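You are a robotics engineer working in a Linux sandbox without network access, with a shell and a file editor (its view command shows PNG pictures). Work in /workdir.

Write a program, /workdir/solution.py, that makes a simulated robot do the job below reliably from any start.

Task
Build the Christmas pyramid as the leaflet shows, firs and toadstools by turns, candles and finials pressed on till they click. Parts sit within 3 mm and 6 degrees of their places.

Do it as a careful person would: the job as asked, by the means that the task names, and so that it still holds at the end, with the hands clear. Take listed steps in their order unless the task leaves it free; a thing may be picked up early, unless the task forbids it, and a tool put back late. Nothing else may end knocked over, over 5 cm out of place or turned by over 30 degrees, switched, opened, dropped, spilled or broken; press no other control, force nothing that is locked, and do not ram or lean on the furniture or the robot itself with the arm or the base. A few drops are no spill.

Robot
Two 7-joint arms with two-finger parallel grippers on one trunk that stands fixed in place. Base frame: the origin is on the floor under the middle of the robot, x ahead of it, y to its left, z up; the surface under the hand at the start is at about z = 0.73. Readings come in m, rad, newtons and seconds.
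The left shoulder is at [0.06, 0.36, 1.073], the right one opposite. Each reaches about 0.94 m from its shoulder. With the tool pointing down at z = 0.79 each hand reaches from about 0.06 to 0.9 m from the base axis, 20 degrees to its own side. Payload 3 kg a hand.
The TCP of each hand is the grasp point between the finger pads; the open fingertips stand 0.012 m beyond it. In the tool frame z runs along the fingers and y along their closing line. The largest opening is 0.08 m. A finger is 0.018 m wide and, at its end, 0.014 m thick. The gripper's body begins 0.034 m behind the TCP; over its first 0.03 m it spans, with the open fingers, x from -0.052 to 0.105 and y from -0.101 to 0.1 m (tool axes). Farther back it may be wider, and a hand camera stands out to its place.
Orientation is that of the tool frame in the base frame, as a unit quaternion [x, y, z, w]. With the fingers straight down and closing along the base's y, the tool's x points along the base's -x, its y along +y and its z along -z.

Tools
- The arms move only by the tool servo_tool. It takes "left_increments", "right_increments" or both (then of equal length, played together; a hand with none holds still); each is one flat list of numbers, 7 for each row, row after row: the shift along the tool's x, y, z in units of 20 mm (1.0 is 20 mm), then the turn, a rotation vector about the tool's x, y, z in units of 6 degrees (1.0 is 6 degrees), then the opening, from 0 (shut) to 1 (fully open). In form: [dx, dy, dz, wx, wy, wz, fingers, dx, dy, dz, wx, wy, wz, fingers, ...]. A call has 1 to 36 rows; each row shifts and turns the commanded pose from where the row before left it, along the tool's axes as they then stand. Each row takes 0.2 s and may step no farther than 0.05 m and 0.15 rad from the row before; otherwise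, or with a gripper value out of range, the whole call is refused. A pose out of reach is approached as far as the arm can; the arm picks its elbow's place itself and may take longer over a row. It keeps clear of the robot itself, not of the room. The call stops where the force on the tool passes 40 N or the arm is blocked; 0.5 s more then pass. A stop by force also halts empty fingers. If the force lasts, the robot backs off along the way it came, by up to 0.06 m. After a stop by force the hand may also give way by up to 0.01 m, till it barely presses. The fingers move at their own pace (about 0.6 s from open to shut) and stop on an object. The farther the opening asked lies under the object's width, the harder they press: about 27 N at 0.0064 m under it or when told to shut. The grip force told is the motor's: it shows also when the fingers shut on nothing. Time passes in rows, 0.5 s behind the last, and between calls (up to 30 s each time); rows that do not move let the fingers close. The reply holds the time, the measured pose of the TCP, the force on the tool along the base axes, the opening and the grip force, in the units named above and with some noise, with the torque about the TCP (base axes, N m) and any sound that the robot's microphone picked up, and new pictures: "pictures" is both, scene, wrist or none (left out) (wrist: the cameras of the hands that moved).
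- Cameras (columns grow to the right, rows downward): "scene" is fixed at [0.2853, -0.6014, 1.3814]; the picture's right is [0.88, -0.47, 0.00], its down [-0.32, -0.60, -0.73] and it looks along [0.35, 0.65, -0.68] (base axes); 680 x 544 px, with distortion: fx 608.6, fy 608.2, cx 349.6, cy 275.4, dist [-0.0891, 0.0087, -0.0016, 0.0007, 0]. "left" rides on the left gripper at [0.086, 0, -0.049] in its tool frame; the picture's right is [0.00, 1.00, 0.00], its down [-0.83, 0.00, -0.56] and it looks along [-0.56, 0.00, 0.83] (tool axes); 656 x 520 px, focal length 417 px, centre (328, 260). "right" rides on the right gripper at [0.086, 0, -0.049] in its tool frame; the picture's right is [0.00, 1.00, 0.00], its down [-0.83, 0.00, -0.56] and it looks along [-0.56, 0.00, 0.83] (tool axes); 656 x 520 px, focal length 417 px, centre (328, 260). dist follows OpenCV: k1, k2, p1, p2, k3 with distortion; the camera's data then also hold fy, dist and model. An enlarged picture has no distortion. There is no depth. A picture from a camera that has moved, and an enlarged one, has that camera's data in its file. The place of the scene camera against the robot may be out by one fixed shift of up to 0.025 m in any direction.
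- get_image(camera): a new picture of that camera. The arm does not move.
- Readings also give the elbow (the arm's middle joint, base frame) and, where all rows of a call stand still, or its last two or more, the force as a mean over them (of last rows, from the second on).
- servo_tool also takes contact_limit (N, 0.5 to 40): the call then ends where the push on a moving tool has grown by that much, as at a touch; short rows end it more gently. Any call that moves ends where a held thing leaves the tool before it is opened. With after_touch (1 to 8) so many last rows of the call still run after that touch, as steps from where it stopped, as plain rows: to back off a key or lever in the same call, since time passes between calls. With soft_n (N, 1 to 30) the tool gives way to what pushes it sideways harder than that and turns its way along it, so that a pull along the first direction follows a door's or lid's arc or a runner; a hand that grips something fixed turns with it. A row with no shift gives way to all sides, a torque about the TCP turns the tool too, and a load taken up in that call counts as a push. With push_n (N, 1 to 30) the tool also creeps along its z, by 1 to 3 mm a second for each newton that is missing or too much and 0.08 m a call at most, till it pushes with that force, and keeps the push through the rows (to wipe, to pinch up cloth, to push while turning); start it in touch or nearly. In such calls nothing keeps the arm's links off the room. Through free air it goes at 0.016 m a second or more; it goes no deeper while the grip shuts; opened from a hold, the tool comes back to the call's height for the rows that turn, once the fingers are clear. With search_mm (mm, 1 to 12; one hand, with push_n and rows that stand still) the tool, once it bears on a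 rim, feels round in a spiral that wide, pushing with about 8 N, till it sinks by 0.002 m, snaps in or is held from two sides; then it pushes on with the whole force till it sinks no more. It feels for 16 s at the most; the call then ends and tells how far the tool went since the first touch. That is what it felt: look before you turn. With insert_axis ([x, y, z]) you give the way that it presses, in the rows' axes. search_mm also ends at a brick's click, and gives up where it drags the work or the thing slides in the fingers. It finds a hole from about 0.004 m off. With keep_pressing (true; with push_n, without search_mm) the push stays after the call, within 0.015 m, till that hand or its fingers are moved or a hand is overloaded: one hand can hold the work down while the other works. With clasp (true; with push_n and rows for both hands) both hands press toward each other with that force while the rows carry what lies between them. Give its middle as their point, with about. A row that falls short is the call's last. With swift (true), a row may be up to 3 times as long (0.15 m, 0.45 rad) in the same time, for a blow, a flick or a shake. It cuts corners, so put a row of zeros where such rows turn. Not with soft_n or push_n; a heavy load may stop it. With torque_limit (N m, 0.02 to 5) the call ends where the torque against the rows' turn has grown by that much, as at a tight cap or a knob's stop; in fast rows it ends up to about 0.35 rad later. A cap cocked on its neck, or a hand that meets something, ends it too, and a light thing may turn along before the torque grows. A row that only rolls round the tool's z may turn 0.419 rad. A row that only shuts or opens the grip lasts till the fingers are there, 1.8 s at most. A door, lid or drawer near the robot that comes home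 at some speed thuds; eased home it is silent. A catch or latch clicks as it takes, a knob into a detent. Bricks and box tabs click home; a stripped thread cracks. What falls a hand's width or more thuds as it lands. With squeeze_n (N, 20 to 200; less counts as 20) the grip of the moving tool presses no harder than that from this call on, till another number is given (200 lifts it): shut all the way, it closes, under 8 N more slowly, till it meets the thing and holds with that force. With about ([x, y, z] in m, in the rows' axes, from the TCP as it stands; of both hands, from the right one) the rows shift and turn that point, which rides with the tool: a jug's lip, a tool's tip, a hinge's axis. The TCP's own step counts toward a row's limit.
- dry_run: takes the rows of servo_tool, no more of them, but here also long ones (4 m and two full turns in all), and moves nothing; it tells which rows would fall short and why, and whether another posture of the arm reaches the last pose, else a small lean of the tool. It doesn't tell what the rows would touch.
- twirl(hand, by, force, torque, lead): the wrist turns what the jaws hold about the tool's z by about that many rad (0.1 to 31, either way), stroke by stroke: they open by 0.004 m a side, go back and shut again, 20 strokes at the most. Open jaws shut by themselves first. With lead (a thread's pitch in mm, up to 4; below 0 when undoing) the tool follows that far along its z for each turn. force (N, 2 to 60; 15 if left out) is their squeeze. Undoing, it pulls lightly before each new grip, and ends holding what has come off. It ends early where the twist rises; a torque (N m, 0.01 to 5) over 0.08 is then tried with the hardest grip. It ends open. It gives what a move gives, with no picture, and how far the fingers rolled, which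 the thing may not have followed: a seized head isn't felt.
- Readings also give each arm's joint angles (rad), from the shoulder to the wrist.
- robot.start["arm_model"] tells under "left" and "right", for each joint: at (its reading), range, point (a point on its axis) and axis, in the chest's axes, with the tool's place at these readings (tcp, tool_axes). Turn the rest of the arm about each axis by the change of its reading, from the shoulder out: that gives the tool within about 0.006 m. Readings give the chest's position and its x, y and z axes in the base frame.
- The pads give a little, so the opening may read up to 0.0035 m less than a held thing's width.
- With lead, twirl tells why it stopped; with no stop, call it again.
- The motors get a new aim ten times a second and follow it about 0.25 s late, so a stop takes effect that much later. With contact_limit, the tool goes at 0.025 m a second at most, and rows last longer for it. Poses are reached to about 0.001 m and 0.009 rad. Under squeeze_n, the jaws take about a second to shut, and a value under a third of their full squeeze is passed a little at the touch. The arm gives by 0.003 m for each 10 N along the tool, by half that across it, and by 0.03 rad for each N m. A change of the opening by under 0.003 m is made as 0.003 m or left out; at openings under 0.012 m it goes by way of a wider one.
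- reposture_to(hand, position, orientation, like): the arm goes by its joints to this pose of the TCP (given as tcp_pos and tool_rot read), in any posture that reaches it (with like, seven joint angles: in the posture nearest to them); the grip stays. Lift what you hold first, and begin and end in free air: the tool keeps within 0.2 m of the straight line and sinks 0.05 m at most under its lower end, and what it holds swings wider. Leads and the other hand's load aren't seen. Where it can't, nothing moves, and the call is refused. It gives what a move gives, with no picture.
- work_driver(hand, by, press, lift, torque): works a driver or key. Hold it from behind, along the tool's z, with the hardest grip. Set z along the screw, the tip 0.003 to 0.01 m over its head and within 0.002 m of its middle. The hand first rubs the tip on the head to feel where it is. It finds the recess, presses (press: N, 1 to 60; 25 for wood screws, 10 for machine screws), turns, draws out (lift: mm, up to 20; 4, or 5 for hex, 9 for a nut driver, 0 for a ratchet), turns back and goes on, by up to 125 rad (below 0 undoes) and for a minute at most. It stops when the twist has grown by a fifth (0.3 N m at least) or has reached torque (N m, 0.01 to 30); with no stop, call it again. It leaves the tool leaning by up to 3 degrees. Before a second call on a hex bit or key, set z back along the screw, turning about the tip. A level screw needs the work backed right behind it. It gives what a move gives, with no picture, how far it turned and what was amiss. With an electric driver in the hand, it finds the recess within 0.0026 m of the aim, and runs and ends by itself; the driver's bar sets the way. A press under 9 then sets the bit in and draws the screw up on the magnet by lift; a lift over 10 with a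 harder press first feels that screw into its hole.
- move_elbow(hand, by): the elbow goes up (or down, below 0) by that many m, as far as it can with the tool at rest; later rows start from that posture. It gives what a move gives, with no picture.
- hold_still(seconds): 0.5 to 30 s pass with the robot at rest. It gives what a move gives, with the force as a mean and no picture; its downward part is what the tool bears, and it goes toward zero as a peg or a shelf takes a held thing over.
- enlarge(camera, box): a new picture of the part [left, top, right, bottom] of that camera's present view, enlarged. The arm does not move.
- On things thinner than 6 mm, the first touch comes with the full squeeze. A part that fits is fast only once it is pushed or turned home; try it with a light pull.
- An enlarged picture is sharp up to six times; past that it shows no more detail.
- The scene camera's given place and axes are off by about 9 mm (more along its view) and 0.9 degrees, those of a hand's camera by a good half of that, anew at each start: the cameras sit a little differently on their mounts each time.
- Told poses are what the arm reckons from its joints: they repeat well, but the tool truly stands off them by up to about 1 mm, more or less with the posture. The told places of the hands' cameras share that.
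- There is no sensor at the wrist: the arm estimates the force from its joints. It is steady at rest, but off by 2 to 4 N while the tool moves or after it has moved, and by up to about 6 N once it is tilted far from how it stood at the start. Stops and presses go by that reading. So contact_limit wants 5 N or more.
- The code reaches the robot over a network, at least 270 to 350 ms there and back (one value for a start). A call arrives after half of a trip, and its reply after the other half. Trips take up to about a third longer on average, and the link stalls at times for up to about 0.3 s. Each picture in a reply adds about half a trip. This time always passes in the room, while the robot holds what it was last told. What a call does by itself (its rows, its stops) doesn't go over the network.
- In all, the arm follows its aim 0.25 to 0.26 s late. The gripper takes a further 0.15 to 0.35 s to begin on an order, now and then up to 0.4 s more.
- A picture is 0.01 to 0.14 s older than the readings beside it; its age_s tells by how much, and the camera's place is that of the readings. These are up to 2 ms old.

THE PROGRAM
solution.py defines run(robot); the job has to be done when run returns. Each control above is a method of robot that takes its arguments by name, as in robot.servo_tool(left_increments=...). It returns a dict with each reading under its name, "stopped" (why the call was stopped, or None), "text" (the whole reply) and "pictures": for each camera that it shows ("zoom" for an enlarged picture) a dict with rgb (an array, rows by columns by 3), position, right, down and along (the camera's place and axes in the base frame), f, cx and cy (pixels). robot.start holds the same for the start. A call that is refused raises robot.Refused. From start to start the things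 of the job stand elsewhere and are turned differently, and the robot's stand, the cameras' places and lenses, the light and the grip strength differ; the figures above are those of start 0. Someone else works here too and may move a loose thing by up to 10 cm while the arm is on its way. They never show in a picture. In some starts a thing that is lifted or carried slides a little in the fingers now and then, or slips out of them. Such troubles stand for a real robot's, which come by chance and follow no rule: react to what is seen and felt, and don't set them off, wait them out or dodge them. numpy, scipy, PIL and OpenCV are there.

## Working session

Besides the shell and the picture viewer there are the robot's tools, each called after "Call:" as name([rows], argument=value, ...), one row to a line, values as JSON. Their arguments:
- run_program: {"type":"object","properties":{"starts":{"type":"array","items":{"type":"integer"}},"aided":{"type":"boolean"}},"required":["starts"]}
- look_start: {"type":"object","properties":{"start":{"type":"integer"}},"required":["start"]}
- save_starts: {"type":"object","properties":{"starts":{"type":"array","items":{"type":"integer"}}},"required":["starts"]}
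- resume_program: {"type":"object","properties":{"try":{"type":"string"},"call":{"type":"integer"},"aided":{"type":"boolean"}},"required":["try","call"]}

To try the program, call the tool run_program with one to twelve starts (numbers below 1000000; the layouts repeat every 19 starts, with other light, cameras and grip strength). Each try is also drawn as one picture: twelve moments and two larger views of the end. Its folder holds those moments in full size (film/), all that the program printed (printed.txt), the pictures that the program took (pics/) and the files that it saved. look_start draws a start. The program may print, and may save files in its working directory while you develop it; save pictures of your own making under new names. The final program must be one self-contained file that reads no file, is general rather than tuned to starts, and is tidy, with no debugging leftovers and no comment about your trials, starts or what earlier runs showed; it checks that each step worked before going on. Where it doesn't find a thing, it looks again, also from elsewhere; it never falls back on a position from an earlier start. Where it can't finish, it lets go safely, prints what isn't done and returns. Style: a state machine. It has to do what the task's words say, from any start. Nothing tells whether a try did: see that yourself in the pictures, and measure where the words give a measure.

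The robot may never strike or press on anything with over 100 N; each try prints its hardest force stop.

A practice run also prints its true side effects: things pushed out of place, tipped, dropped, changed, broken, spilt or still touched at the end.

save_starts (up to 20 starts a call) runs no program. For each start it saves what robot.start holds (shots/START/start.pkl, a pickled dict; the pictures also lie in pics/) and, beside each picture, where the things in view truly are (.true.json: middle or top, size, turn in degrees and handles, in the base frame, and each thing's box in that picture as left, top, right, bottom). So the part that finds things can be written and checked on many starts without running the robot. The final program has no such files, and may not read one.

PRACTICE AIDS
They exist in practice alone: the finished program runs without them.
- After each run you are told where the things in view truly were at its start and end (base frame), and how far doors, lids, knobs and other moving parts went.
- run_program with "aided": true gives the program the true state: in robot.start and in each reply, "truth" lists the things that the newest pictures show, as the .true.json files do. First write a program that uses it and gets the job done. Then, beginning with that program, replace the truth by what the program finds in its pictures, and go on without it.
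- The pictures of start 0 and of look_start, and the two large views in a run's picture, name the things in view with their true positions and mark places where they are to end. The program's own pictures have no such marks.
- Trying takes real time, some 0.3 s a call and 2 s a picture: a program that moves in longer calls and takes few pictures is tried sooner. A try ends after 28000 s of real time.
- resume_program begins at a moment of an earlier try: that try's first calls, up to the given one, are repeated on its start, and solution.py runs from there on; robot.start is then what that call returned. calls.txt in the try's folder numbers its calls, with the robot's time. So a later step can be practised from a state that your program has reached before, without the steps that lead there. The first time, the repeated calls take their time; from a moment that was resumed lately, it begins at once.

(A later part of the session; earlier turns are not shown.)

View /workdir/view/a.png

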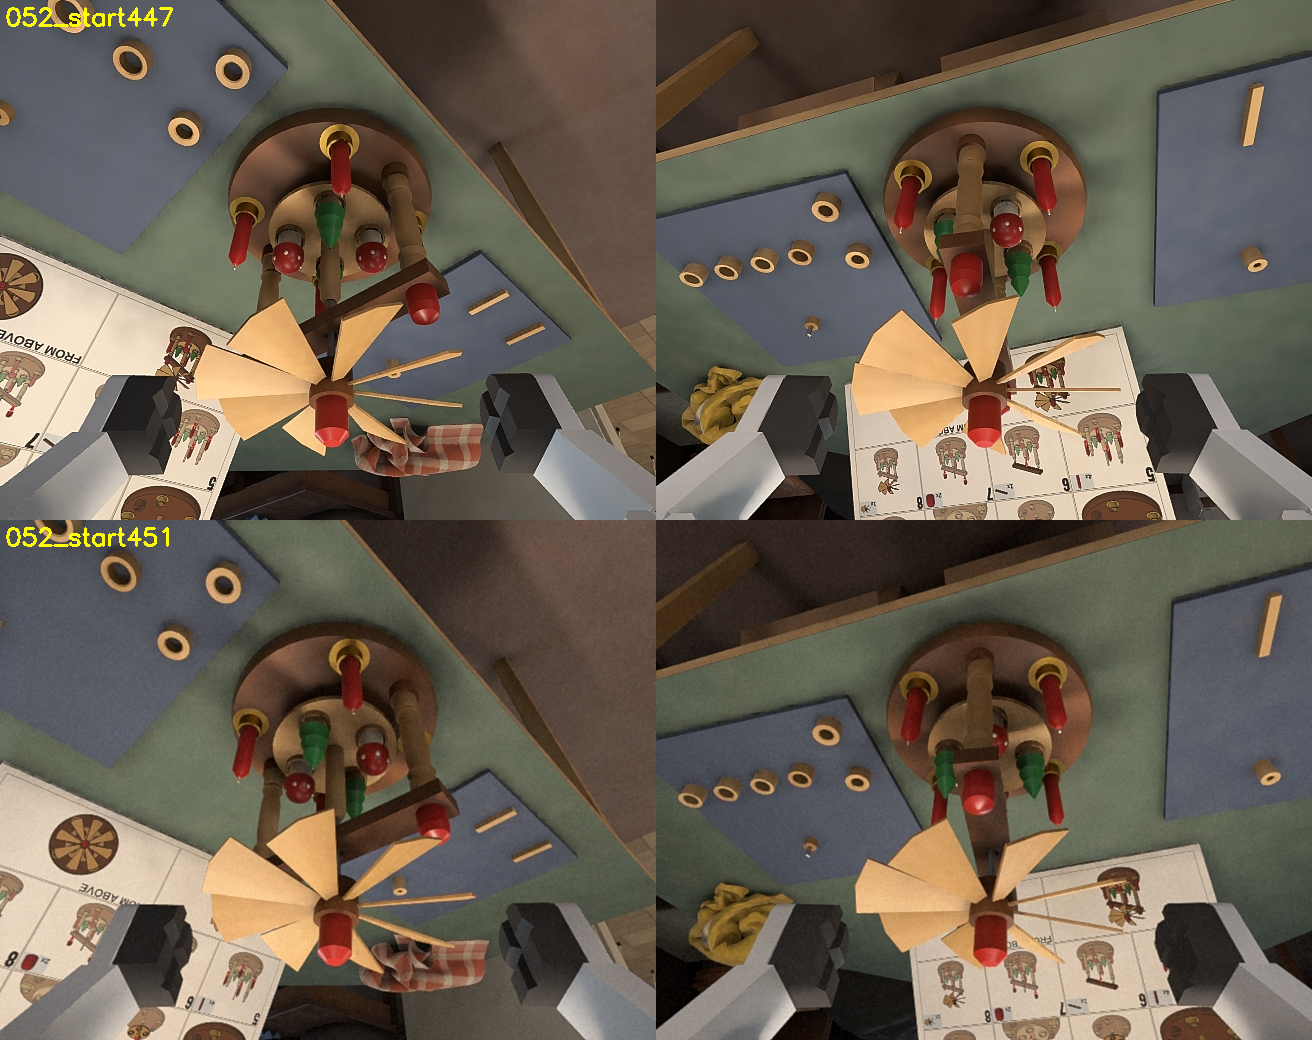

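Call:
resume_program(try="052_start447", call=331, aided=true)

```text
start 447: the program ran to its end; ended at 816 s after 8 calls; force stops 0; side effects: none; picture: runs/053_start447/film.png
truly, at the start (base frame, m): pyramid foot middle [0.767, 0.141, 0.752], turned -91.0 degrees; pyramid turntable middle [0.868, 0.396, 0.829], turned 50.0 degrees; little fir middle [0.671, 0.486, 0.768], turned -126.0 degrees; toadstool middle [0.71, 0.377, 0.761], turned 125.0 degrees; little fir middle [0.72, 0.435, 0.768], turned -90.0 degrees; toadstool middle [0.832, 0.273, 0.743], turned 177.0 degrees; cross beam middle [0.653, 0.363, 0.754], turned -96.0 degrees; turned pillar middle [0.71, -0.007, 0.814], turned -90.0 degrees; turned pillar middle [0.645, -0.006, 0.814], turned -90.0 degrees; vane wheel middle [0.802, -0.117, 0.774], turned -90.0 degrees; red finial middle [0.63, -0.057, 0.749], turned -149.0 degrees; red finial middle [0.622, -0.201, 0.749], turned -75.0 degrees; pyramid candle middle [0.691, -0.061, 0.775], turned -90.0 degrees; pyramid candle middle [0.69, -0.105, 0.775], turned -90.0 degrees; pyramid candle middle [0.69, -0.149, 0.775], turned -90.0 degrees; pyramid candle middle [0.69, -0.193, 0.775], turned -90.0 degrees
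truly, at the end (base frame, m): pyramid foot middle [0.689, 0.136, 0.752], turned -6.0 degrees; pyramid turntable middle [0.689, 0.135, 0.843], turned 180.0 degrees; little fir middle [0.664, 0.111, 0.81], turned 6.0 degrees; toadstool middle [0.714, 0.11, 0.803], turned 106.0 degrees; little fir middle [0.714, 0.16, 0.81], turned 165.0 degrees; toadstool middle [0.664, 0.16, 0.804], turned 167.0 degrees; cross beam middle [0.689, 0.136, 0.884], turned 174.0 degrees; turned pillar middle [0.761, 0.128, 0.828], turned -45.0 degrees; turned pillar middle [0.618, 0.143, 0.828], turned -76.0 degrees; vane wheel middle [0.689, 0.135, 0.94], turned -61.0 degrees; red finial middle [0.618, 0.143, 0.902], turned 169.0 degrees; red finial middle [0.761, 0.128, 0.902], turned -126.0 degrees; pyramid candle middle [0.749, 0.183, 0.791], turned -135.0 degrees; pyramid candle middle [0.641, 0.195, 0.791], turned -89.0 degrees; pyramid candle middle [0.737, 0.076, 0.791], turned -30.0 degrees; pyramid candle middle [0.63, 0.088, 0.791], turned -61.0 degrees
{('pyramid turntable', (0.689, 0.135, 0.843)): 0, ('toadstool', (0.714, 0.11, 0.803)): 0, ('toadstool', (0.664, 0.16, 0.804)): 0, ('vane wheel', (0.689, 0.135, 0.94)): 0, ('red finial', (0.618, 0.143, 0.902)): 0, ('red finial', (0.761, 0.128, 0.902)): 0}
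```

Call:
resume_program(try="052_start451", call=306, aided=true)

```text
start 451: the program ran to its end; ended at 716 s after 8 calls; force stops 0; side effects: none; picture: runs/054_start451/film.png
truly, at the start (base frame, m): pyramid foot middle [0.74, 0.155, 0.752], turned -90.0 degrees; pyramid turntable middle [0.792, 0.342, 0.829], turned -45.0 degrees; little fir middle [0.743, 0.593, 0.739], turned -14.0 degrees; toadstool middle [0.67, 0.385, 0.761], turned -90.0 degrees; little fir middle [0.674, 0.495, 0.768], turned 136.0 degrees; toadstool middle [0.652, 0.299, 0.761], turned -149.0 degrees; cross beam middle [0.605, 0.41, 0.754], turned -90.0 degrees; turned pillar middle [0.667, -0.02, 0.814], turned -92.0 degrees; turned pillar middle [0.602, -0.018, 0.814], turned -92.0 degrees; vane wheel middle [0.757, -0.132, 0.774], turned -92.0 degrees; red finial middle [0.584, -0.102, 0.749], turned 138.0 degrees; red finial middle [0.594, -0.285, 0.739], turned -132.0 degrees; pyramid candle middle [0.647, -0.074, 0.775], turned -92.0 degrees; pyramid candle middle [0.645, -0.118, 0.775], turned -92.0 degrees; pyramid candle middle [0.644, -0.162, 0.775], turned -92.0 degrees; pyramid candle middle [0.643, -0.206, 0.775], turned -92.0 degrees
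truly, at the end (base frame, m): pyramid foot middle [0.639, 0.13, 0.752], turned -9.0 degrees; pyramid turntable middle [0.639, 0.13, 0.843], turned 118.0 degrees; little fir middle [0.649, 0.163, 0.81], turned -109.0 degrees; toadstool middle [0.672, 0.12, 0.803], turned -180.0 degrees; little fir middle [0.629, 0.096, 0.81], turned -75.0 degrees; toadstool middle [0.606, 0.14, 0.804], turned -27.0 degrees; cross beam middle [0.639, 0.13, 0.884], turned 171.0 degrees; turned pillar middle [0.711, 0.119, 0.829], turned -92.0 degrees; turned pillar middle [0.568, 0.141, 0.829], turned -62.0 degrees; vane wheel middle [0.64, 0.129, 0.941], turned -77.0 degrees; red finial middle [0.568, 0.141, 0.902], turned -136.0 degrees; red finial middle [0.711, 0.119, 0.902], turned -87.0 degrees; pyramid candle middle [0.701, 0.175, 0.791], turned -89.0 degrees; pyramid candle middle [0.594, 0.192, 0.791], turned -32.0 degrees; pyramid candle middle [0.577, 0.085, 0.791], turned -107.0 degrees; pyramid candle middle [0.684, 0.069, 0.791], turned -35.0 degrees
{('pyramid turntable', (0.639, 0.13, 0.843)): 0, ('toadstool', (0.672, 0.12, 0.803)): 0, ('toadstool', (0.606, 0.14, 0.804)): 0, ('vane wheel', (0.64, 0.129, 0.941)): 3, ('red finial', (0.568, 0.141, 0.902)): 0, ('red finial', (0.711, 0.119, 0.902)): 0}
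```

```bash
cd /workdir && cp dev/final_v6.py solution.py && cmp solution.py dev/final_v6.py && echo restored
```

```text
restored
```

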